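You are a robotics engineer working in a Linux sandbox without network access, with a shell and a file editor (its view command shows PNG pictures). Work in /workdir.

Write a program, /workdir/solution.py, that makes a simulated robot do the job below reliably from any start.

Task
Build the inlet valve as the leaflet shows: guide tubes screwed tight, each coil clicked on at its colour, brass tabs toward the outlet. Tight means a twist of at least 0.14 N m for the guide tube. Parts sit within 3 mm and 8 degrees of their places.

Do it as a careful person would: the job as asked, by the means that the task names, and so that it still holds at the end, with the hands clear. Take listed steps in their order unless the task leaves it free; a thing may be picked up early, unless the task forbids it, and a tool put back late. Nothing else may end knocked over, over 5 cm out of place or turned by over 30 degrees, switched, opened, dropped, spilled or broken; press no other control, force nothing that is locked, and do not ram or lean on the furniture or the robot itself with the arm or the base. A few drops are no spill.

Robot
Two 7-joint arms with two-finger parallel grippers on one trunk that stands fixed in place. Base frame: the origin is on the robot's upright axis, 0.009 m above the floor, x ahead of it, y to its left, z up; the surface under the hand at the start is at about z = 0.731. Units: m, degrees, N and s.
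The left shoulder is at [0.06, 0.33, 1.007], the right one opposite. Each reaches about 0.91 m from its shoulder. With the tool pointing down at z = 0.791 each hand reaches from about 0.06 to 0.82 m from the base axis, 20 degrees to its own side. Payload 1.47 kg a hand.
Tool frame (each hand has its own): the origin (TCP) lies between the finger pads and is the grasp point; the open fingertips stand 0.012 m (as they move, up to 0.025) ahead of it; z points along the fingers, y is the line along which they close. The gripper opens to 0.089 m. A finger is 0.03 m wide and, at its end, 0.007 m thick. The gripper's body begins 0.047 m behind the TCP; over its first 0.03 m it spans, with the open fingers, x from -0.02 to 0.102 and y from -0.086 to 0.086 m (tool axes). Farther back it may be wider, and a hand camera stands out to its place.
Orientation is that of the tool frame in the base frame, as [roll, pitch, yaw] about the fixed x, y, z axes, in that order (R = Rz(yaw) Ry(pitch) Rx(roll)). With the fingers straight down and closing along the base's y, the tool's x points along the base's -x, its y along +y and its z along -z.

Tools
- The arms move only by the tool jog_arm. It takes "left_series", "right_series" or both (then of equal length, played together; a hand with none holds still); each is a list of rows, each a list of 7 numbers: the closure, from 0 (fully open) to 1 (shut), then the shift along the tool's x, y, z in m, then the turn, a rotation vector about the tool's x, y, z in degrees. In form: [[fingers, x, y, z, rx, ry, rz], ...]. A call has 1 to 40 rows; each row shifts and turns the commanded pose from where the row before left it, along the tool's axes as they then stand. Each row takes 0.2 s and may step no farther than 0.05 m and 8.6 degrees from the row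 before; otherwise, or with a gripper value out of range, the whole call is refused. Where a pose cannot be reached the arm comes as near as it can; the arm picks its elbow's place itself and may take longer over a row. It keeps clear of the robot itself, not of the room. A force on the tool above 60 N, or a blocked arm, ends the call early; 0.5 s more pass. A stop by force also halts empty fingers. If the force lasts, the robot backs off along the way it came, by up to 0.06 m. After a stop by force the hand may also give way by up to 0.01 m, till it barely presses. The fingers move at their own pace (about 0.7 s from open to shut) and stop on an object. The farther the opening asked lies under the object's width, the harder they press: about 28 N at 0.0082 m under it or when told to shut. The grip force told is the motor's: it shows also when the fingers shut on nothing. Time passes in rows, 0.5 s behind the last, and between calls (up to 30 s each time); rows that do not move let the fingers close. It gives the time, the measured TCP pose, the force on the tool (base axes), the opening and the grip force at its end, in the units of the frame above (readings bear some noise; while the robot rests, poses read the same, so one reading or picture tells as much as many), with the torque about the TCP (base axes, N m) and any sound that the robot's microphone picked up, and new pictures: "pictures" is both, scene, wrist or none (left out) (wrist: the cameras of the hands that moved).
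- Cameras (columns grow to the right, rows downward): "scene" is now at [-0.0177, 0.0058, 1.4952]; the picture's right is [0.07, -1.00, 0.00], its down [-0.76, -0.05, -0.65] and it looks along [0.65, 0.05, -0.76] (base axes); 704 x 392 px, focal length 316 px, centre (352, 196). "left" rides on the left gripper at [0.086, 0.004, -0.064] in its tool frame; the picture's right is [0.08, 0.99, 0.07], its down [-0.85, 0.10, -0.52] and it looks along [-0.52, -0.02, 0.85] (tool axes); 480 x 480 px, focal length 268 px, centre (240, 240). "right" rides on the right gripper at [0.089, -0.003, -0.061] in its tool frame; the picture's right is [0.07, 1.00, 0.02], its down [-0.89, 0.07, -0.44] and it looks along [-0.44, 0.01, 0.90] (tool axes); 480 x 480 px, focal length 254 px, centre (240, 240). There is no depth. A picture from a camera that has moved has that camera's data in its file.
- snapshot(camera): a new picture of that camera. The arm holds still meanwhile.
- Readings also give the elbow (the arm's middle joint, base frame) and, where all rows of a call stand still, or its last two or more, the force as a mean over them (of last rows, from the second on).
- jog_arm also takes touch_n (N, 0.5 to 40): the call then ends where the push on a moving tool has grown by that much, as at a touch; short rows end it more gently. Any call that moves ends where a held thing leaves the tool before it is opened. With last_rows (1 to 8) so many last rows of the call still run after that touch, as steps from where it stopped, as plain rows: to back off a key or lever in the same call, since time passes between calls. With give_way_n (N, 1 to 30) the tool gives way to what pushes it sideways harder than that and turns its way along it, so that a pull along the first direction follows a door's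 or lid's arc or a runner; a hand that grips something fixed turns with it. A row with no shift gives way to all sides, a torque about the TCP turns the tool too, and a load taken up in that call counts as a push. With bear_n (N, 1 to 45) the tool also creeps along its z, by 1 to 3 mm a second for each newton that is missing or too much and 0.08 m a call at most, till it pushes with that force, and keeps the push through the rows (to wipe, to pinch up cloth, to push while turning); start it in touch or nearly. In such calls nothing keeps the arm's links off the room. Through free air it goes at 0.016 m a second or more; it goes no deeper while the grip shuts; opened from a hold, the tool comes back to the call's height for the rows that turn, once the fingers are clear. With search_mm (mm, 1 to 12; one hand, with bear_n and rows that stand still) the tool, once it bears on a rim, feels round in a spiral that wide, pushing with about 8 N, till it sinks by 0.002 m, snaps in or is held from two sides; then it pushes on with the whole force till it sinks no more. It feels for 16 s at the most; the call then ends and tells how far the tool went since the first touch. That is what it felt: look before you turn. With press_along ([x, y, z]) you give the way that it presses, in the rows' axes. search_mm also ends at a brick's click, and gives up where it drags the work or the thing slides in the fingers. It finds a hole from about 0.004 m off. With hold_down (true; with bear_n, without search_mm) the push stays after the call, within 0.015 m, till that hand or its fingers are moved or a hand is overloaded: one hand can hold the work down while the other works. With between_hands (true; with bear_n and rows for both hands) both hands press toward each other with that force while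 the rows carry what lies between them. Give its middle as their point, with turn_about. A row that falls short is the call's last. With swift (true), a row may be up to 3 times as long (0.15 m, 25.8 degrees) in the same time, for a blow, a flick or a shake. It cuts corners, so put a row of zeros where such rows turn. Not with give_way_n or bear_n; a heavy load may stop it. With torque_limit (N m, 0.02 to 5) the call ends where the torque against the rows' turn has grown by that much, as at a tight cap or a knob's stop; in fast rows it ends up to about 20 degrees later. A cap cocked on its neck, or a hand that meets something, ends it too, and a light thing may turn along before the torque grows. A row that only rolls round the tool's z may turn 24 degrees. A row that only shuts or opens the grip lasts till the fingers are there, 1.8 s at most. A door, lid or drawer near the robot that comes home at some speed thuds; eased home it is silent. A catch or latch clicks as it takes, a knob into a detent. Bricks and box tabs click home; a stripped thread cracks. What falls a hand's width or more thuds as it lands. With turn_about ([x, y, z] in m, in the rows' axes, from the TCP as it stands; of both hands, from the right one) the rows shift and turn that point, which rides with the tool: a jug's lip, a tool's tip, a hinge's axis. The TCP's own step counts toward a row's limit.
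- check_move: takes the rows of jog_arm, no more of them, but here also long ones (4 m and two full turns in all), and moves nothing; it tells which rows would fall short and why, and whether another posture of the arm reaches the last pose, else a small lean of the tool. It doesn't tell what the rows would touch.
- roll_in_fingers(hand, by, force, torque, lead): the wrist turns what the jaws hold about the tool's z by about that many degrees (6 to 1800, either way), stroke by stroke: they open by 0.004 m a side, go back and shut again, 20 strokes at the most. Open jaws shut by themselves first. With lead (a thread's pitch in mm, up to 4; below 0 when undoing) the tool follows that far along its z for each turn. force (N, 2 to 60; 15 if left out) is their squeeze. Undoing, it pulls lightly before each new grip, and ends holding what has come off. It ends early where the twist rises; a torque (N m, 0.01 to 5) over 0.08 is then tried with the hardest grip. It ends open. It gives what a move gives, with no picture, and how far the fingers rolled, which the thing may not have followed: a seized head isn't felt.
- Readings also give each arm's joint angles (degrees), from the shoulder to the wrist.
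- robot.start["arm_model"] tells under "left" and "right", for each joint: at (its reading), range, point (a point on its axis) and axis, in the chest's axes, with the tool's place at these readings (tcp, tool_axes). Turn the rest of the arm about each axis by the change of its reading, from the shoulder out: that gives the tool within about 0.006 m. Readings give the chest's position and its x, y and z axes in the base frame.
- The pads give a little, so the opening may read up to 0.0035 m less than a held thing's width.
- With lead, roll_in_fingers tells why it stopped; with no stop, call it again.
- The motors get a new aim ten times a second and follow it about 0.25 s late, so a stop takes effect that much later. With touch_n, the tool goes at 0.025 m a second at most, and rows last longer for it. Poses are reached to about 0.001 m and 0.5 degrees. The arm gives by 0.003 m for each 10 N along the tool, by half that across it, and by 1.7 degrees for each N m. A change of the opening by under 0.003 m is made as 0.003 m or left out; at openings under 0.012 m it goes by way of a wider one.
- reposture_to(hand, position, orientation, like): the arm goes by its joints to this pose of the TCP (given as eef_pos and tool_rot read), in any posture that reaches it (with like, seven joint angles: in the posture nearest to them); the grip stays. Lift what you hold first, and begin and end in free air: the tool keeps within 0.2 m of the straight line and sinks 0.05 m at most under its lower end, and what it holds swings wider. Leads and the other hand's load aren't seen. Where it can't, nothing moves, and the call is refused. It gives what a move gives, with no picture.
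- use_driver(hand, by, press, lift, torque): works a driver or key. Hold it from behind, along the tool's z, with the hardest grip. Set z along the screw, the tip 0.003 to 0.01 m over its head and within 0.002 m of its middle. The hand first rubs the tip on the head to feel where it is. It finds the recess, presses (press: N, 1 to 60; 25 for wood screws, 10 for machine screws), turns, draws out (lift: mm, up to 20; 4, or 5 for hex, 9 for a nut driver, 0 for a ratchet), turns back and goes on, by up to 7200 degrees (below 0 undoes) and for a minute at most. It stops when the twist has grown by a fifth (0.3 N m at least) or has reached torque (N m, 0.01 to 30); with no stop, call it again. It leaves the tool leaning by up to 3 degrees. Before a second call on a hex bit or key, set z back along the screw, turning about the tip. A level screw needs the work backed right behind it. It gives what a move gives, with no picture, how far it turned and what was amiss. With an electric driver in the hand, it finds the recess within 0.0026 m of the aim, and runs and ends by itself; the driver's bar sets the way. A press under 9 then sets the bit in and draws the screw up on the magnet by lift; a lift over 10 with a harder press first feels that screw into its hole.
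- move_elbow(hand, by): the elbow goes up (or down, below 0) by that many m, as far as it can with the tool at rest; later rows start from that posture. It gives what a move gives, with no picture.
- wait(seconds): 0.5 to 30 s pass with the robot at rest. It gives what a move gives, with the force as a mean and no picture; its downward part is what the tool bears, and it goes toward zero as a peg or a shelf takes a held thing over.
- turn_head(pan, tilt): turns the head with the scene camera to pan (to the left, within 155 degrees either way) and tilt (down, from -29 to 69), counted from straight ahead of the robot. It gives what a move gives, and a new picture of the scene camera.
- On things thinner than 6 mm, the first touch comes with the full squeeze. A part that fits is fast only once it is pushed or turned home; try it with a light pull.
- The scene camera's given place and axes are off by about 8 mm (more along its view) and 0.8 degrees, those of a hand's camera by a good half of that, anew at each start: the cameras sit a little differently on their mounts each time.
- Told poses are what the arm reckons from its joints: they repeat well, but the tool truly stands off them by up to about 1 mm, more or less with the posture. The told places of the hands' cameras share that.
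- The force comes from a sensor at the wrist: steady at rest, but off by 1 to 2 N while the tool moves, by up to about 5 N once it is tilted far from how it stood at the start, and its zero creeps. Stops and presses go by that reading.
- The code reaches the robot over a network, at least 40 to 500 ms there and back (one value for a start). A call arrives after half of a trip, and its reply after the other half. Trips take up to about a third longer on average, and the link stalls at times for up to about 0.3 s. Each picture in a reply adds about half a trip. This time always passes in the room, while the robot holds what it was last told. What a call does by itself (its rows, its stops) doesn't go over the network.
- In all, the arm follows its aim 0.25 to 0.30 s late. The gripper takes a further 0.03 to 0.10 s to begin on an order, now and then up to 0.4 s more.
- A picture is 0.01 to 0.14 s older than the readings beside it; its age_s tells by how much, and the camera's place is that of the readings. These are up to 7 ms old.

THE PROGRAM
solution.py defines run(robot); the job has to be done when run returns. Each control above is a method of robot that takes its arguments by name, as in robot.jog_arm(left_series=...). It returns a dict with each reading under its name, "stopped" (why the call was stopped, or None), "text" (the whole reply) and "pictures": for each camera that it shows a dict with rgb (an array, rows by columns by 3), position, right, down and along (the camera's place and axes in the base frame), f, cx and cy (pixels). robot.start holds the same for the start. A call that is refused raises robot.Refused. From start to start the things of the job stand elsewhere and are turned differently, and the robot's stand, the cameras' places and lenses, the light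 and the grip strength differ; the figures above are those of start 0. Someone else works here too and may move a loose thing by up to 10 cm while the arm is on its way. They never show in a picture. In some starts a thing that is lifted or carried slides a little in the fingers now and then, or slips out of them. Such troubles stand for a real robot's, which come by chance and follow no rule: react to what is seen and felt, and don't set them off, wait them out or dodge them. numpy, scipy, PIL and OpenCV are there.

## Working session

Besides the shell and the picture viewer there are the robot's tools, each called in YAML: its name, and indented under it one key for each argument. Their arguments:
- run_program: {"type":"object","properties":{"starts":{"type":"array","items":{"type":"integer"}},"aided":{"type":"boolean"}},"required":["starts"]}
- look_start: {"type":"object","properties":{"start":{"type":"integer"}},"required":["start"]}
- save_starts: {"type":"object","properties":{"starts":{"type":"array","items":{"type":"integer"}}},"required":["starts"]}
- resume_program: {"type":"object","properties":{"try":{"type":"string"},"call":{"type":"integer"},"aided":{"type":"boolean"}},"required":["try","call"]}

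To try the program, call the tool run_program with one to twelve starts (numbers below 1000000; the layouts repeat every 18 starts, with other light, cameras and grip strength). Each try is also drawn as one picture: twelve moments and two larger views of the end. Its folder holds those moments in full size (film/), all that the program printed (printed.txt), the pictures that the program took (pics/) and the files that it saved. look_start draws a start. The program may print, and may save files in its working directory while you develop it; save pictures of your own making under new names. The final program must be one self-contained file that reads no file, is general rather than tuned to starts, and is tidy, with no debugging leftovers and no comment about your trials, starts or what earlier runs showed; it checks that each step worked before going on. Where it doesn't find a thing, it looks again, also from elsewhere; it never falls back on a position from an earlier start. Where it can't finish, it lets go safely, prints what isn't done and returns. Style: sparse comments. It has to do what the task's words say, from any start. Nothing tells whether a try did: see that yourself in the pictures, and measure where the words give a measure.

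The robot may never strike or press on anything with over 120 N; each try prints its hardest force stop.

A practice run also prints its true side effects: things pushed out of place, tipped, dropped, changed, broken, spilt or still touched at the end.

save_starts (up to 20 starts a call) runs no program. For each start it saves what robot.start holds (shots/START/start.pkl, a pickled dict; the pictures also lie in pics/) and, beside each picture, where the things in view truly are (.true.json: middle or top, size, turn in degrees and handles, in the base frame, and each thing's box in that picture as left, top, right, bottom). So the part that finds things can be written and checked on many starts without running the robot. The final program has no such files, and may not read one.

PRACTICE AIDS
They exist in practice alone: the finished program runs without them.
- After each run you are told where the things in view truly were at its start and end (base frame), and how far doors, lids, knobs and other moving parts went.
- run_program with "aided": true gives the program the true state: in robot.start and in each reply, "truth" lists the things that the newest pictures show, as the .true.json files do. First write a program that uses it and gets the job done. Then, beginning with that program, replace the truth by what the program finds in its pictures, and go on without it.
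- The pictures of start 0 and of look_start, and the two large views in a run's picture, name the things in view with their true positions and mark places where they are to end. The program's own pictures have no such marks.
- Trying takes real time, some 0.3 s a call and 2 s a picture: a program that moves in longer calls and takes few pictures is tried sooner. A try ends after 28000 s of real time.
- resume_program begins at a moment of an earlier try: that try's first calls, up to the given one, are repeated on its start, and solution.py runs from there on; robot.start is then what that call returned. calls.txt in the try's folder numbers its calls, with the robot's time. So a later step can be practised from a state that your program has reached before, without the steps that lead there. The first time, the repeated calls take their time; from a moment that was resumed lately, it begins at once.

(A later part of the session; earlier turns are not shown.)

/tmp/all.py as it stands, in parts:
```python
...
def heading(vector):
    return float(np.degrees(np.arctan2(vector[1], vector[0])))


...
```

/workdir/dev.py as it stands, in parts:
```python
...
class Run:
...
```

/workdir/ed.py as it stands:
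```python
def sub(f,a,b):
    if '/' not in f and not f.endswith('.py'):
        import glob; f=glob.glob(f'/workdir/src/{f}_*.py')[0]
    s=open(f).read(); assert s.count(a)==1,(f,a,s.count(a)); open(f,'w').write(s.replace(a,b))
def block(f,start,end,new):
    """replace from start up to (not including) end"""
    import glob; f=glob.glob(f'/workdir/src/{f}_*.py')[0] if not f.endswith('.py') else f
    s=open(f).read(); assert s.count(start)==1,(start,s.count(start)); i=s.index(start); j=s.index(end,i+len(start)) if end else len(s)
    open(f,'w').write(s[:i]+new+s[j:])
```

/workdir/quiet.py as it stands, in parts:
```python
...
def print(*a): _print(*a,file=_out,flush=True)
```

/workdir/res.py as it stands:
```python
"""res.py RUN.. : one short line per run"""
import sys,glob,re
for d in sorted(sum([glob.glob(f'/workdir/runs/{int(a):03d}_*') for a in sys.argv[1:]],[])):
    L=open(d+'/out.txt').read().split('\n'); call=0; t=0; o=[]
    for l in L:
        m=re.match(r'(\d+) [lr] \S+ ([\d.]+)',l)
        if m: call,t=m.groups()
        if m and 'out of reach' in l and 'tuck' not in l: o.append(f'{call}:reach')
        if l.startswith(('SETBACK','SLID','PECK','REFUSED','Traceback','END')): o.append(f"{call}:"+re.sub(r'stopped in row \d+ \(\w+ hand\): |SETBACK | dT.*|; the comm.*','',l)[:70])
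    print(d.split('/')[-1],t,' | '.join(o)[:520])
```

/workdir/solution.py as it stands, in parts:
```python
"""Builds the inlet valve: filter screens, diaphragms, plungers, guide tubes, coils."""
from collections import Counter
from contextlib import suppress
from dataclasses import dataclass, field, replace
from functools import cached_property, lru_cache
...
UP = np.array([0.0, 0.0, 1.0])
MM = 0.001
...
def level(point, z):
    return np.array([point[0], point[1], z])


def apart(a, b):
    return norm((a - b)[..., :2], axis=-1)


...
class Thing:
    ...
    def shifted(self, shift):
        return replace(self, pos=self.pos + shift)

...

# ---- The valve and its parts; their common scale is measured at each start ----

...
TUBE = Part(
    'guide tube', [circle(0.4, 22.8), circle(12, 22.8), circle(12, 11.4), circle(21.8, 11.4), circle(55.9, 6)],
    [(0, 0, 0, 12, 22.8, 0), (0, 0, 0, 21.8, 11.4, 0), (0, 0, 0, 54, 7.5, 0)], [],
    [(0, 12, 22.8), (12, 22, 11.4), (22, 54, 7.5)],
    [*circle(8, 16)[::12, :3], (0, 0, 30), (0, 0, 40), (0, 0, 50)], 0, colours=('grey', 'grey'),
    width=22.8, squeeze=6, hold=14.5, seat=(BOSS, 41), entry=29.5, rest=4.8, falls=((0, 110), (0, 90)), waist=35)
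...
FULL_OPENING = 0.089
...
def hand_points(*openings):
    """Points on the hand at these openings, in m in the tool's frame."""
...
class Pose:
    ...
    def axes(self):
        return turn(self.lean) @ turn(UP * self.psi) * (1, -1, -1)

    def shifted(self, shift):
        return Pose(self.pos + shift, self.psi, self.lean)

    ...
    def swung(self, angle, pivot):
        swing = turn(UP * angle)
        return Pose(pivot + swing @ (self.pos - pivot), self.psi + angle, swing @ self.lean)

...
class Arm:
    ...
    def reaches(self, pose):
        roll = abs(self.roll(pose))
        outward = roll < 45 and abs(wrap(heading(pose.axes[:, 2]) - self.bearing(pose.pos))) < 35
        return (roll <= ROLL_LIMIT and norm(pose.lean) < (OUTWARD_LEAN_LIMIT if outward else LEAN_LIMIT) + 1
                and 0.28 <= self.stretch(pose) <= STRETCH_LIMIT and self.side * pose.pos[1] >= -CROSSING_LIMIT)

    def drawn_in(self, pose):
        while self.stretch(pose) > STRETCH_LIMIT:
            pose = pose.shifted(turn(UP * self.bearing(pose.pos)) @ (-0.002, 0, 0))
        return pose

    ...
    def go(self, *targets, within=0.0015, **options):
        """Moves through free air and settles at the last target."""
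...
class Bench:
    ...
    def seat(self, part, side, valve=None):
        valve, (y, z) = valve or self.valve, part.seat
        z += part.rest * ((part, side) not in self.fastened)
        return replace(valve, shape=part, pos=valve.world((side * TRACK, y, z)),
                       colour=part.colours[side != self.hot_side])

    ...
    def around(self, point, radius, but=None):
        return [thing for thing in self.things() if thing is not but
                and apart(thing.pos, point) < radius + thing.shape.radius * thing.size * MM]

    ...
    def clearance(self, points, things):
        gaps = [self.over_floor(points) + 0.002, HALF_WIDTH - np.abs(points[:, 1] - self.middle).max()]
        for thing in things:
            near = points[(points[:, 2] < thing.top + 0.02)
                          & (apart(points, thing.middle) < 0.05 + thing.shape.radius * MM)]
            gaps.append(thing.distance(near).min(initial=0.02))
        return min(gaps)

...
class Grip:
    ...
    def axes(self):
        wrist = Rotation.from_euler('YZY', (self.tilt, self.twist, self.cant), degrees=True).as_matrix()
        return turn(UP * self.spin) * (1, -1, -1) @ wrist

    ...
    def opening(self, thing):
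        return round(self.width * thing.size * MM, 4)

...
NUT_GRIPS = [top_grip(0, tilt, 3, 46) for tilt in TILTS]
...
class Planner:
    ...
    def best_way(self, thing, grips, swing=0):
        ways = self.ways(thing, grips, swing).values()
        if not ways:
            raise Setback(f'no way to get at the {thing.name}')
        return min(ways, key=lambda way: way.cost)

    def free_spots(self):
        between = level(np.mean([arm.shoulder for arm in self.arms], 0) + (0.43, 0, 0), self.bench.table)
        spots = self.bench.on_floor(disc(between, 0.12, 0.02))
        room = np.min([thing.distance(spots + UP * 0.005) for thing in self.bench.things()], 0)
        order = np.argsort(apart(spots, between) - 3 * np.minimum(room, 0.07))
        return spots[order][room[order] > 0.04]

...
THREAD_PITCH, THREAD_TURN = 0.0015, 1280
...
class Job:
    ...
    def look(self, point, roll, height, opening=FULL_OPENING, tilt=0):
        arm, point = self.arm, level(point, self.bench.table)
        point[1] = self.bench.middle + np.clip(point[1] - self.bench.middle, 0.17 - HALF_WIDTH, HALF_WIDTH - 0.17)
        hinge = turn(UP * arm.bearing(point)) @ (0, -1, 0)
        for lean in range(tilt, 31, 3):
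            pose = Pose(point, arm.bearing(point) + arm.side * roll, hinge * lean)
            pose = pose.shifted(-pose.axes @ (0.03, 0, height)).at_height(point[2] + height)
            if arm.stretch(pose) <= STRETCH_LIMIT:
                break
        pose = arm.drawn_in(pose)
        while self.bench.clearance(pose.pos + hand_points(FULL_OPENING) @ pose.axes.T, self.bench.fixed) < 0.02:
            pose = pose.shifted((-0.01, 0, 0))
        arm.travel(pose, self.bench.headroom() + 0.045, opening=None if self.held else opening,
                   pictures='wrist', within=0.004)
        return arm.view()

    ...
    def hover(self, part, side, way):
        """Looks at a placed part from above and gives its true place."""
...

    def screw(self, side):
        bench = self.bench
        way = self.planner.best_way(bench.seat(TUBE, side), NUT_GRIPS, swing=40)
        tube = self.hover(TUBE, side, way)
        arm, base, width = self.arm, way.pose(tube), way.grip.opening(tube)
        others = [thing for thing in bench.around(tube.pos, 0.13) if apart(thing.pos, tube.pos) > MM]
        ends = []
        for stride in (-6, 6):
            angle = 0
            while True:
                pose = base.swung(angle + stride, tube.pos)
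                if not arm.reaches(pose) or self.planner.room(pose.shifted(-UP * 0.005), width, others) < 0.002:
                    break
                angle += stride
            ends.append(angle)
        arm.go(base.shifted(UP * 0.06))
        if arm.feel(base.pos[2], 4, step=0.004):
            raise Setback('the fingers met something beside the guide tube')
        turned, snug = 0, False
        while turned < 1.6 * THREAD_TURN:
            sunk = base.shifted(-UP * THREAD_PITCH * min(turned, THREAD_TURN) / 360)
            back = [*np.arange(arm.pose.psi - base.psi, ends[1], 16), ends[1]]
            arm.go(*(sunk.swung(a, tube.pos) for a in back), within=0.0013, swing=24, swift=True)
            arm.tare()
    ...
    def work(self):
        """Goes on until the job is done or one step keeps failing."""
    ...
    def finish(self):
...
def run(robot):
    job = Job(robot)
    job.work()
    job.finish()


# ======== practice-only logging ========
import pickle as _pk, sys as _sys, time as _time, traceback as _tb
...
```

run_program:
  starts: [154,155,156,157,158,159,160,161,162,163]

```text
start 154: the program ran to its end; ended at 756 s after 245 calls; force stops 0; side effects: none; picture: runs/031_start154/film.png
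truly, at the start (base frame, m): inlet valve body middle [0.649, 0.036, 0.77], turned -105.0 degrees; diaphragm middle [0.66, 0.439, 0.76], turned -126.0 degrees; filter screen middle [0.632, 0.32, 0.762], turned -177.0 degrees; diaphragm middle [0.636, -0.176, 0.76], turned -159.0 degrees; plunger middle [0.652, -0.215, 0.764], turned -107.0 degrees; filter screen middle [0.641, -0.275, 0.762], turned 73.0 degrees; guide tube middle [0.749, 0.417, 0.778], turned -136.0 degrees; red coil middle [0.736, 0.354, 0.765], turned -155.0 degrees; guide tube middle [0.739, -0.145, 0.778], turned -47.0 degrees; blue coil middle [0.751, -0.219, 0.765], turned -92.0 degrees; beige parts tray middle [0.696, -0.205, 0.753], turned -77.0 degrees
truly, at the end (base frame, m): inlet valve body middle [0.648, 0.035, 0.77], turned -105.0 degrees; filter screen middle [0.623, 0.082, 0.783], turned 75.0 degrees; filter screen middle [0.603, 0.007, 0.783], turned 75.0 degrees; guide tube middle [0.68, 0.067, 0.815], turned -108.0 degrees; red coil middle [0.687, 0.065, 0.825], turned -105.0 degrees; guide tube middle [0.659, -0.008, 0.815], turned 25.0 degrees; blue coil middle [0.667, -0.01, 0.825], turned -105.0 degrees; white parts tray middle [0.7, 0.389, 0.753], turned -89.0 degrees; beige parts tray middle [0.696, -0.205, 0.753], turned -77.0 degrees

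start 155: the program ran to its end; ended at 820 s after 265 calls; force stops 0; side effects: none; picture: runs/031_start155/film.png
truly, at the start (base frame, m): inlet valve body middle [0.623, -0.053, 0.772], turned -98.0 degrees; diaphragm middle [0.652, 0.261, 0.762], turned 44.0 degrees; plunger middle [0.622, 0.177, 0.766], turned -103.0 degrees; filter screen middle [0.612, 0.139, 0.764], turned -12.0 degrees; diaphragm middle [0.63, -0.279, 0.762], turned 4.0 degrees; plunger middle [0.64, -0.346, 0.766], turned 113.0 degrees; filter screen middle [0.602, -0.397, 0.764], turned 16.0 degrees; guide tube middle [0.706, 0.222, 0.78], turned 124.0 degrees; red coil middle [0.702, -0.409, 0.767], turned 41.0 degrees; guide tube middle [0.7, -0.309, 0.78], turned -33.0 degrees; blue coil middle [0.709, 0.101, 0.767], turned -156.0 degrees; beige parts tray middle [0.66, -0.359, 0.756], turned -99.0 degrees
truly, at the end (base frame, m): inlet valve body middle [0.623, -0.053, 0.772], turned -98.0 degrees; filter screen middle [0.584, -0.085, 0.785], turned -99.0 degrees; filter screen middle [0.595, -0.011, 0.785], turned 82.0 degrees; guide tube middle [0.649, -0.019, 0.815], turned 119.0 degrees; red coil middle [0.656, -0.02, 0.824], turned -99.0 degrees; guide tube middle [0.639, -0.093, 0.815], turned 0.0 degrees; blue coil middle [0.646, -0.094, 0.824], turned -98.0 degrees; beige parts tray middle [0.66, -0.359, 0.756], turned -99.0 degrees; white parts tray middle [0.683, 0.179, 0.756], turned -99.0 degrees

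start 156: the program ran to its end; ended at 955 s after 292 calls; force stops 0; side effects: none; picture: runs/031_start156/film.png
truly, at the start (base frame, m): inlet valve body middle [0.622, 0.035, 0.76], turned -120.0 degrees; diaphragm middle [0.587, 0.368, 0.75], turned 9.0 degrees; plunger middle [0.598, 0.276, 0.755], turned 112.0 degrees; filter screen middle [0.582, 0.229, 0.753], turned -169.0 degrees; diaphragm middle [0.58, -0.17, 0.75], turned -7.0 degrees; plunger middle [0.565, -0.264, 0.755], turned 107.0 degrees; filter screen middle [0.537, -0.292, 0.753], turned -141.0 degrees; guide tube middle [0.678, 0.354, 0.768], turned 17.0 degrees; red coil middle [0.661, 0.222, 0.756], turned 10.0 degrees; guide tube middle [0.663, -0.233, 0.768], turned -28.0 degrees; blue coil middle [0.631, -0.305, 0.756], turned -114.0 degrees; white parts tray middle [0.639, 0.292, 0.744], turned -100.0 degrees; beige parts tray middle [0.618, -0.248, 0.744], turned -101.0 degrees
truly, at the end (base frame, m): inlet valve body middle [0.621, 0.036, 0.76], turned -119.0 degrees; filter screen middle [0.571, 0.019, 0.773], turned 61.0 degrees; filter screen middle [0.608, 0.086, 0.773], turned -119.0 degrees; guide tube middle [0.621, -0.008, 0.805], turned 143.0 degrees; red coil middle [0.665, 0.055, 0.814], turned -119.0 degrees; guide tube middle [0.658, 0.059, 0.805], turned 140.0 degrees; blue coil middle [0.627, -0.012, 0.814], turned -119.0 degrees; white parts tray middle [0.639, 0.292, 0.744], turned -100.0 degrees; beige parts tray middle [0.618, -0.248, 0.744], turned -101.0 degrees

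start 157: the program ran to its end; ended at 902 s after 300 calls; force stops 0; side effects: none; picture: runs/031_start157/film.png
truly, at the start (base frame, m): inlet valve body middle [0.69, -0.008, 0.755], turned -102.0 degrees; diaphragm middle [0.613, 0.307, 0.745], turned -16.0 degrees; plunger middle [0.603, 0.26, 0.75], turned 46.0 degrees; filter screen middle [0.57, 0.17, 0.748], turned -15.0 degrees; diaphragm middle [0.646, -0.284, 0.745], turned -169.0 degrees; plunger middle [0.675, -0.279, 0.75], turned -49.0 degrees; filter screen middle [0.712, -0.36, 0.748], turned -50.0 degrees; guide tube middle [0.705, 0.277, 0.763], turned -174.0 degrees; red coil middle [0.672, 0.203, 0.75], turned -165.0 degrees; guide tube middle [0.715, -0.235, 0.763], turned -156.0 degrees; blue coil middle [0.782, -0.276, 0.75], turned 37.0 degrees; white parts tray middle [0.648, 0.229, 0.739], turned -100.0 degrees
truly, at the end (base frame, m): inlet valve body middle [0.691, -0.009, 0.755], turned -104.0 degrees; filter screen middle [0.666, 0.034, 0.767], turned -103.0 degrees; filter screen middle [0.65, -0.037, 0.767], turned 77.0 degrees; guide tube middle [0.719, 0.022, 0.797], turned -23.0 degrees; red coil middle [0.726, 0.02, 0.806], turned -104.0 degrees; guide tube middle [0.702, -0.049, 0.797], turned 22.0 degrees; blue coil middle [0.709, -0.051, 0.806], turned -104.0 degrees; white parts tray middle [0.648, 0.23, 0.739], turned -100.0 degrees; beige parts tray middle [0.714, -0.28, 0.739], turned -55.0 degrees

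start 158: the program ran to its end; ended at 791 s after 241 calls; force stops 0; side effects: none; picture: runs/031_start158/film.png
truly, at the start (base frame, m): inlet valve body middle [0.616, 0.019, 0.768], turned -115.0 degrees; diaphragm middle [0.673, 0.291, 0.759], turned 88.0 degrees; plunger middle [0.678, 0.22, 0.763], turned 111.0 degrees; filter screen middle [0.673, 0.195, 0.761], turned -67.0 degrees; diaphragm middle [0.642, -0.193, 0.759], turned 64.0 degrees; plunger middle [0.621, -0.288, 0.763], turned 43.0 degrees; filter screen middle [0.606, -0.316, 0.761], turned -116.0 degrees; guide tube middle [0.75, 0.273, 0.776], turned -15.0 degrees; red coil middle [0.711, -0.325, 0.764], turned 17.0 degrees; guide tube middle [0.718, -0.207, 0.776], turned -83.0 degrees; blue coil middle [0.749, 0.186, 0.764], turned -149.0 degrees; beige parts tray middle [0.673, -0.264, 0.752], turned -89.0 degrees
truly, at the end (base frame, m): inlet valve body middle [0.617, 0.018, 0.768], turned -118.0 degrees; filter screen middle [0.569, 0.001, 0.781], turned -118.0 degrees; filter screen middle [0.604, 0.068, 0.781], turned -117.0 degrees; guide tube middle [0.653, 0.042, 0.812], turned 134.0 degrees; red coil middle [0.66, 0.038, 0.821], turned -117.0 degrees; guide tube middle [0.618, -0.025, 0.812], turned 110.0 degrees; blue coil middle [0.625, -0.028, 0.821], turned -118.0 degrees; beige parts tray middle [0.673, -0.264, 0.752], turned -89.0 degrees; white parts tray middle [0.704, 0.235, 0.752], turned -87.0 degrees

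start 159: the program ran to its end; ended at 991 s after 306 calls; force stops 0; side effects: none; picture: runs/031_start159/film.png
truly, at the start (base frame, m): inlet valve body middle [0.661, 0.141, 0.77], turned -49.0 degrees; diaphragm middle [0.598, 0.456, 0.759], turned -13.0 degrees; filter screen middle [0.632, 0.349, 0.762], turned 169.0 degrees; diaphragm middle [0.589, -0.133, 0.759], turned 31.0 degrees; plunger middle [0.654, -0.18, 0.764], turned 58.0 degrees; filter screen middle [0.683, -0.225, 0.762], turned -78.0 degrees; guide tube middle [0.683, 0.511, 0.779], turned -178.0 degrees; red coil middle [0.736, -0.183, 0.765], turned 164.0 degrees; guide tube middle [0.695, -0.073, 0.779], turned 173.0 degrees; blue coil middle [0.724, 0.4, 0.765], turned 102.0 degrees; beige parts tray middle [0.678, -0.169, 0.753], turned -60.0 degrees
truly, at the end (base frame, m): inlet valve body middle [0.661, 0.141, 0.77], turned -49.0 degrees; filter screen middle [0.659, 0.085, 0.784], turned 131.0 degrees; filter screen middle [0.605, 0.147, 0.784], turned -49.0 degrees; guide tube middle [0.705, 0.125, 0.818], turned -148.0 degrees; red coil middle [0.657, 0.192, 0.828], turned -49.0 degrees; guide tube middle [0.651, 0.187, 0.818], turned -81.0 degrees; blue coil middle [0.711, 0.13, 0.828], turned -49.0 degrees; white parts tray middle [0.658, 0.444, 0.753], turned -58.0 degrees; beige parts tray middle [0.678, -0.169, 0.753], turned -60.0 degrees

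start 160: the program ran to its end; ended at 859 s after 283 calls; force stops 0; side effects: none; picture: runs/031_start160/film.png
truly, at the start (base frame, m): inlet valve body middle [0.67, 0.185, 0.771], turned -52.0 degrees; diaphragm middle [0.592, 0.438, 0.761], turned 75.0 degrees; plunger middle [0.595, 0.394, 0.765], turned 56.0 degrees; filter screen middle [0.611, 0.354, 0.763], turned -116.0 degrees; diaphragm middle [0.666, 0.014, 0.761], turned -155.0 degrees; plunger middle [0.691, -0.052, 0.765], turned 71.0 degrees; filter screen middle [0.666, -0.132, 0.763], turned 69.0 degrees; guide tube middle [0.645, 0.48, 0.779], turned -3.0 degrees; red coil middle [0.76, -0.097, 0.766], turned 99.0 degrees; guide tube middle [0.756, -0.036, 0.779], turned -48.0 degrees; blue coil middle [0.69, 0.42, 0.766], turned 143.0 degrees; white parts tray middle [0.648, 0.43, 0.754], turned -58.0 degrees
truly, at the end (base frame, m): inlet valve body middle [0.67, 0.185, 0.771], turned -53.0 degrees; filter screen middle [0.665, 0.132, 0.784], turned 127.0 degrees; filter screen middle [0.617, 0.194, 0.784], turned -53.0 degrees; guide tube middle [0.664, 0.23, 0.817], turned 10.0 degrees; red coil middle [0.67, 0.234, 0.826], turned -53.0 degrees; guide tube middle [0.711, 0.167, 0.817], turned 10.0 degrees; blue coil middle [0.718, 0.172, 0.826], turned -54.0 degrees; white parts tray middle [0.648, 0.43, 0.754], turned -58.0 degrees; beige parts tray middle [0.722, -0.069, 0.754], turned -89.0 degrees

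start 161: the program ran to its end; ended at 898 s after 264 calls; force stops 0; side effects: none; picture: runs/031_start161/film.png
truly, at the start (base frame, m): inlet valve body middle [0.57, 0.037, 0.761], turned -38.0 degrees; diaphragm middle [0.554, 0.363, 0.751], turned -43.0 degrees; plunger middle [0.575, 0.273, 0.756], turned -96.0 degrees; filter screen middle [0.575, 0.243, 0.754], turned 163.0 degrees; diaphragm middle [0.593, -0.215, 0.751], turned 66.0 degrees; plunger middle [0.548, -0.263, 0.756], turned -147.0 degrees; filter screen middle [0.533, -0.309, 0.754], turned -136.0 degrees; guide tube middle [0.635, 0.333, 0.77], turned 108.0 degrees; red coil middle [0.64, 0.24, 0.757], turned 173.0 degrees; guide tube middle [0.644, -0.229, 0.77], turned -78.0 degrees; blue coil middle [0.614, -0.338, 0.757], turned -5.0 degrees; beige parts tray middle [0.606, -0.264, 0.744], turned -116.0 degrees; white parts tray middle [0.607, 0.292, 0.744], turned -84.0 degrees
truly, at the end (base frame, m): inlet valve body middle [0.57, 0.037, 0.761], turned -38.0 degrees; filter screen middle [0.579, -0.018, 0.776], turned 142.0 degrees; filter screen middle [0.515, 0.033, 0.776], turned 142.0 degrees; guide tube middle [0.552, 0.081, 0.809], turned -78.0 degrees; red coil middle [0.557, 0.087, 0.819], turned -39.0 degrees; guide tube middle [0.617, 0.03, 0.809], turned 140.0 degrees; blue coil middle [0.622, 0.036, 0.819], turned -38.0 degrees; white parts tray middle [0.607, 0.292, 0.744], turned -84.0 degrees; beige parts tray middle [0.606, -0.264, 0.744], turned -116.0 degrees

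start 162: the program ran to its end; ended at 901 s after 274 calls; force stops 0; side effects: none; picture: runs/031_start162/film.png
truly, at the start (base frame, m): inlet valve body middle [0.606, 0.064, 0.755], turned -100.0 degrees; diaphragm middle [0.627, 0.433, 0.745], turned -179.0 degrees; plunger middle [0.582, 0.373, 0.749], turned 21.0 degrees; filter screen middle [0.615, 0.307, 0.747], turned 84.0 degrees; diaphragm middle [0.592, -0.145, 0.745], turned -34.0 degrees; plunger middle [0.563, -0.2, 0.749], turned 34.0 degrees; filter screen middle [0.577, -0.257, 0.747], turned 93.0 degrees; guide tube middle [0.69, 0.415, 0.764], turned -147.0 degrees; red coil middle [0.69, -0.238, 0.75], turned -148.0 degrees; guide tube middle [0.642, -0.132, 0.764], turned 168.0 degrees; blue coil middle [0.707, 0.323, 0.75], turned 119.0 degrees; beige parts tray middle [0.637, -0.182, 0.738], turned -79.0 degrees
truly, at the end (base frame, m): inlet valve body middle [0.606, 0.065, 0.755], turned -100.0 degrees; filter screen middle [0.563, 0.032, 0.769], turned -100.0 degrees; filter screen middle [0.576, 0.11, 0.769], turned 81.0 degrees; guide tube middle [0.635, 0.101, 0.802], turned 173.0 degrees; red coil middle [0.643, 0.099, 0.812], turned -100.0 degrees; guide tube middle [0.622, 0.021, 0.802], turned -172.0 degrees; blue coil middle [0.629, 0.02, 0.812], turned -100.0 degrees; white parts tray middle [0.648, 0.382, 0.738], turned -90.0 degrees; beige parts tray middle [0.637, -0.182, 0.738], turned -79.0 degrees

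start 163: the program ran to its end; ended at 858 s after 267 calls; force stops 0; side effects: none; picture: runs/031_start163/film.png
truly, at the start (base frame, m): inlet valve body middle [0.642, -0.012, 0.761], turned -35.0 degrees; diaphragm middle [0.535, 0.324, 0.751], turned -53.0 degrees; plunger middle [0.561, 0.227, 0.755], turned -106.0 degrees; filter screen middle [0.562, 0.178, 0.753], turned 147.0 degrees; diaphragm middle [0.597, -0.253, 0.751], turned -115.0 degrees; plunger middle [0.627, -0.306, 0.755], turned 171.0 degrees; filter screen middle [0.607, -0.377, 0.753], turned 1.0 degrees; guide tube middle [0.648, 0.286, 0.77], turned -101.0 degrees; red coil middle [0.703, -0.355, 0.756], turned 102.0 degrees; guide tube middle [0.682, -0.265, 0.77], turned -130.0 degrees; blue coil middle [0.627, 0.194, 0.756], turned 121.0 degrees; white parts tray middle [0.59, 0.246, 0.744], turned -86.0 degrees; beige parts tray middle [0.658, -0.306, 0.744], turned -84.0 degrees
truly, at the end (base frame, m): inlet valve body middle [0.641, -0.013, 0.761], turned -35.0 degrees; filter screen middle [0.588, -0.021, 0.775], turned 145.0 degrees; guide tube middle [0.621, 0.028, 0.808], turned 11.0 degrees; red coil middle [0.625, 0.035, 0.817], turned -34.0 degrees; guide tube middle [0.687, -0.017, 0.808], turned 42.0 degrees; blue coil middle [0.691, -0.011, 0.817], turned -35.0 degrees; white parts tray middle [0.59, 0.246, 0.744], turned -86.0 degrees; beige parts tray middle [0.658, -0.306, 0.744], turned -84.0 degrees
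```

```bash
cd /workdir && python res.py 31 | cut -c1-260; cat > v10.py <<'E'
from dev import *
for st in (157,158):
    r=Run(31,st); last=None
    for k,w,t,q,V in r.events:
        if k=='sup' and t[0]=='valve body' and 'track' in w:
            y=heading(t[2][:,0])
            if last is not None and abs(y-last)>0.3: print(st,V[-1][0],w,round(y-last,1))
            last=y
E
python v10.py; grep -E "screw|tighten" runs/031_start158/out.txt | grep -E "^[0-9]" | grep -B4 -A2 tighten | sed -E 's/\[[^]]*\] j \[.* (-?[0-9]+)\] F/j7 \1 F/' | cut -c1-150
```

```text
031_start154 755.7 171:PECK grey guide tube [0.1 0.3 18.0]  | 245:END [] 213 MB
031_start155 820.0 70:PECK black diaphragm [-0.0 -0.2 16.8]  | 265:END [] 211 MB
031_start156 954.4 166:PECK grey guide tube [1.1 0.3 17.4]  | 173:PECK grey guide tube [0.5 -0.6 18.3]  | 182:PECK grey guide tube [1.6 1.1 17.7]  | 292:END [] 211 MB
031_start157 901.5 267:SLID blue coil 6.0  | 277:SLID blue coil 2.0  | 300:END [] 210 MB
031_start158 791.3 241:END [] 210 MB
031_start159 991.3 84:fetch.pick the black diaphragm is not between the fingers | 306:END [] 213 MB
031_start160 859.2 283:END [] 211 MB
031_start161 898.1 120:PECK grey guide tube [1.0 -0.4 18.2]  | 264:END [] 211 MB
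031_start162 901.1 87:fetch.pick the plunger is not where it was | 274:END [] 211 MB
031_start163 857.5 267:END [] 213 MB
157 158 screw.check_off.track_valve -0.8
158 156 screw.check_off.track_valve -0.9
158 203 screw.check_off.track_valve -1.7
142 l screw 520.0 j7 110 F [0.2 0.5 0.3] Tz -0.08 w 43.5 18.0 stopped in row 6 (left hand): the torque grew by the amount asked; the comm
143 l screw 521.4 j7 110 F [-0.2 0.2 0.1] Tz 0.0 w 54.7 0.0
144 l screw.go 523.5 j7 131 F [-0.2 0.2 0.3] Tz 0.02 w 54.7 0.1
145 l screw 524.8 j7 131 F [2.0 1.2 0.9] Tz 0.0 w 44.2 25.4
146 l screw.tighten 526.1 j7 131 F [1.8 1.0 2.9] Tz 0.01 w 44.2 25.4
147 l screw.tighten 529.7 j7 123 F [2.3 0.3 3.6] Tz 0.14 w 44.2 25.2
148 l screw.tighten 531.0 j7 123 F [0.5 1.1 6.6] Tz 0.14 w 44.2 24.8
149 l screw.tighten 534.1 j7 116 F [-0.1 2.4 7.0] Tz 0.14 w 44.2 25.6
150 l screw.tighten 535.2 j7 116 F [1.2 0.4 1.3] Tz 0.04 w 44.2 25.5 stopped in row 2 (left hand): the torque grew by the amount asked; the comm
151 l screw.tighten 536.6 j7 116 F [-0.9 1.0 4.2] Tz -0.01 w 44.2 25.5
152 l screw.tighten 538.0 j7 116 F [-1.1 0.9 4.1] Tz 0.17 w 44.2 25.4
153 l screw.tighten 539.3 j7 116 F [-3.0 1.6 7.1] Tz 0.15 w 44.2 25.3
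154 l screw.tighten 540.7 j7 116 F [-3.1 1.6 7.1] Tz 0.27 w 44.2 25.2
155 l screw.let_go 542.4 j7 116 F [-0.1 0.0 0.3] Tz 0.0 w 54.7 0.0
156 l screw.let_go.go 544.9 j7 116 F [-0.1 0.2 0.4] Tz 0.01 w 54.7 0.1
--
189 r screw 660.1 j7 -119 F [-0.3 -1.0 0.4] Tz -0.06 w 44.2 16.5 stopped in row 6 (right hand): the torque grew by the amount asked; the com
190 r screw 661.2 j7 -119 F [-0.8 -0.4 0.2] Tz 0.01 w 55.0 0.1
191 r screw.go 663.4 j7 -139 F [-0.6 -0.6 0.1] Tz 0.01 w 55.0 0.1
192 r screw 664.7 j7 -139 F [-0.5 -1.9 0.8] Tz 0.01 w 44.2 24.1
193 r screw.tighten 666.0 j7 -139 F [-1.7 -2.3 3.3] Tz 0.01 w 44.2 24.5
194 r screw.tighten 669.9 j7 -132 F [-1.2 -3.0 3.6] Tz 0.14 w 44.2 23.9
195 r screw.tighten 671.3 j7 -132 F [-3.0 -3.9 6.7] Tz 0.13 w 44.2 24.6
196 r screw.tighten 674.4 j7 -124 F [-3.9 -5.9 7.2] Tz 0.14 w 44.2 24.4
197 r screw.tighten 675.8 j7 -123 F [0.5 -1.0 0.5] Tz -0.07 w 44.2 24.5 stopped in row 4 (right hand): the torque grew by the amount asked; the com
198 r screw.tighten 677.2 j7 -123 F [-1.3 -1.7 3.5] Tz -0.08 w 44.2 23.9
199 r screw.tighten 678.5 j7 -123 F [-1.3 -1.7 3.6] Tz -0.01 w 44.2 24.3
200 r screw.tighten 679.9 j7 -123 F [-3.0 -2.7 6.6] Tz -0.01 w 44.2 24.7
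201 r screw.tighten 681.2 j7 -123 F [-2.8 -2.9 6.7] Tz 0.22 w 44.2 24.2
202 r screw.let_go 682.9 j7 -123 F [-0.4 -0.3 -0.1] Tz 0.01 w 54.7 0.1
203 r screw.let_go.go 685.5 j7 -123 F [-0.5 -0.7 0.1] Tz 0.0 w 54.7 0.1
```

```bash
cd /workdir && tail -8 runs/027_start147/out.txt | cut -c1-170; grep CAL runs/027_start147/out.txt | cut -c1-50; grep -m1 "track_valve" runs/027_start147/out.txt | cut -c1-150; tail -2 runs/027_start147/calls.txt | cut -c1-150; grep -n "while " src/*.py | cut -c1-150
```

```text
101 r deliver.insert.go 448.0 [642.5 -133.9 841.5] j [2 37 22 89 -16 57 -56] F [0.2 -0.3 0.2] Tz 0.01 w 3.8 25.6
    HAND green filter screen 0.0 
    SUP deliver.insert.track_valve valve body 0.83 [681.5 -100.4 740.8] 
102 r deliver.insert.go 450.4 [643.0 -133.9 814.9] j [2 40 21 89 -16 55 -56] F [0.1 -0.4 0.3] Tz 0.01 w 3.8 26.3
103 r deliver.insert.centre 451.9 [641.1 -135.2 814.8] j [2 39 21 90 -16 54 -56] F [0.1 -0.5 0.3] Tz 0.0 w 3.8 25.4
104 r deliver.insert.centre 453.3 [642.3 -135.2 814.5] j [2 40 21 89 -16 55 -56] F [0.1 -0.4 0.2] Tz 0.0 w 3.8 25.4
105 r deliver.insert.centre 454.8 [642.5 -135.2 814.6] j [2 40 21 89 -16 55 -57] F [0.1 -0.4 0.1] Tz 0.0 w 3.8 25.6
106 r deliver.insert.feel 458.5 [642.9 -135.2 802.3] j [2 41 21 89 -16 54 -56] F [0.2 -0.4 0.9] Tz 0.0 w 3.8 26.0 stopped in row 13 (right hand): FORCE as
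CAL [0.78 -0.15 -0.70 -0.04 0.20 -0.41] [1.71 -0.1
    SUP deliver.insert.track_valve valve body 0.87 [681.5 -100.4 740.6] 
105 454.8 s jog_arm
106 458.5 s jog_arm
src/d_arm.py:94:        while self.stretch(pose) > STRETCH_LIMIT:
src/d_arm.py:110:        while len(path) > 1:
src/g_job.py:62:        while self.bench.clearance(pose.pos + hand_points(FULL_OPENING) @ pose.axes.T, self.bench.fixed) < 0.02:
src/g_job.py:329:            while True:
src/g_job.py:339:        while turned < 1.6 * THREAD_TURN:
src/g_job.py:433:        while not self.ready or self.bench.to_do():
```

```bash
cd /workdir && cat > p13.py <<'E'
from ed import *
sub('g',"""        pose = arm.drawn_in(pose)
        while self.bench.clearance(pose.pos + hand_points(FULL_OPENING) @ pose.axes.T, self.bench.fixed) < 0.02:
            pose = pose.shifted((-0.01, 0, 0))
""","""        pose, inward = arm.drawn_in(pose), level((0.3, self.bench.middle) - point[:2], 0)
        for _ in range(24):
            if self.bench.clearance(pose.pos + hand_points(FULL_OPENING) @ pose.axes.T, self.bench.fixed) >= 0.02:
                break
            pose = pose.shifted(inward / 40)
""")
block('g',"    def screw(self, side):","        arm.go(base.shifted(UP * 0.06))",'''    def screw(self, side):
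        bench = self.bench
        way = self.planner.best_way(bench.seat(TUBE, side), NUT_GRIPS, swing=40)
        tube = self.hover(TUBE, side, way)
        arm, base, width = self.arm, way.pose(tube), way.grip.opening(tube)
        ends = [self.planner.free_swing(tube, way, stride) for stride in (-6, 6)]
''')
sub('g',"""        while turned < 1.6 * THREAD_TURN:
""","""        for _ in range(2 * THREAD_TURN // max(ends[1] - ends[0], 50) + 3):
""")
sub('f',"""    def free_spots(self):
""",'''    def free_swing(self, thing, way, stride):
        """How far the hand can turn round the thing in that direction."""
        others = [other for other in self.bench.around(thing.pos, 0.13) if apart(other.pos, thing.pos) > MM]
        for angle in range(stride, 60 * stride, stride):
            pose = way.pose(thing).swung(angle, thing.pos)
            room = self.room(pose.shifted(-UP * 0.005), way.grip.opening(thing), others)
            if room < 0.002 or not way.arm.reaches(pose):
                break
        return angle - stride

    def free_spots(self):
''')
sub('g',"""    job.work()
    job.finish()
""","""    try:
        job.work()
    finally:
        job.finish()
""")
sub('b',"their common scale is measured at each start","their common scale is measured by the cameras")
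sub('a','''"""Builds the inlet valve: filter screens, diaphragms, plungers, guide tubes, coils."""''','''"""Builds the inlet valve: filter screens, diaphragms, plungers, guide tubes, coils.

Things are found by fitting their edges to the pictures; each step is checked by sight, touch or sound.
"""''')
E
python p13.py; cat src/*.py > solution.py; python -c "import solution"; awk 'length>120' solution.py | wc -l; wc -l solution.py; grep -n -E "open\(|pickle|truth|print\(" solution.py | cut -c1-140; sed -n '/def screw/,/def click/p' solution.py | head -16; md5sum solution.py
```

```text
0
1611 solution.py
1583:                print(f"Giving up: {trouble or 'the work does not get on'}.")
1600:            print('Not done: the whole valve.')
1603:            print(f"Not done: the {part.name} on the {'HOT' if side == self.bench.hot_side else 'COLD'} side.")
    def screw(self, side):
        bench = self.bench
        way = self.planner.best_way(bench.seat(TUBE, side), NUT_GRIPS, swing=40)
        tube = self.hover(TUBE, side, way)
        arm, base, width = self.arm, way.pose(tube), way.grip.opening(tube)
        ends = [self.planner.free_swing(tube, way, stride) for stride in (-6, 6)]
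        arm.go(base.shifted(UP * 0.06))
        if arm.feel(base.pos[2], 4, step=0.004):
            raise Setback('the fingers met something beside the guide tube')
        turned, snug = 0, False
        for _ in range(2 * THREAD_TURN // max(ends[1] - ends[0], 50) + 3):
            sunk = base.shifted(-UP * THREAD_PITCH * min(turned, THREAD_TURN) / 360)
            back = [*np.arange(arm.pose.psi - base.psi, ends[1], 16), ends[1]]
            arm.go(*(sunk.swung(a, tube.pos) for a in back), within=0.0013, swing=24, swift=True)
            arm.tare()
            arm.jog(opening=width - (0.01 if snug else 0.005), rest=2)
d410ba8284ca74d3f601f4a0355375f8  solution.py
```

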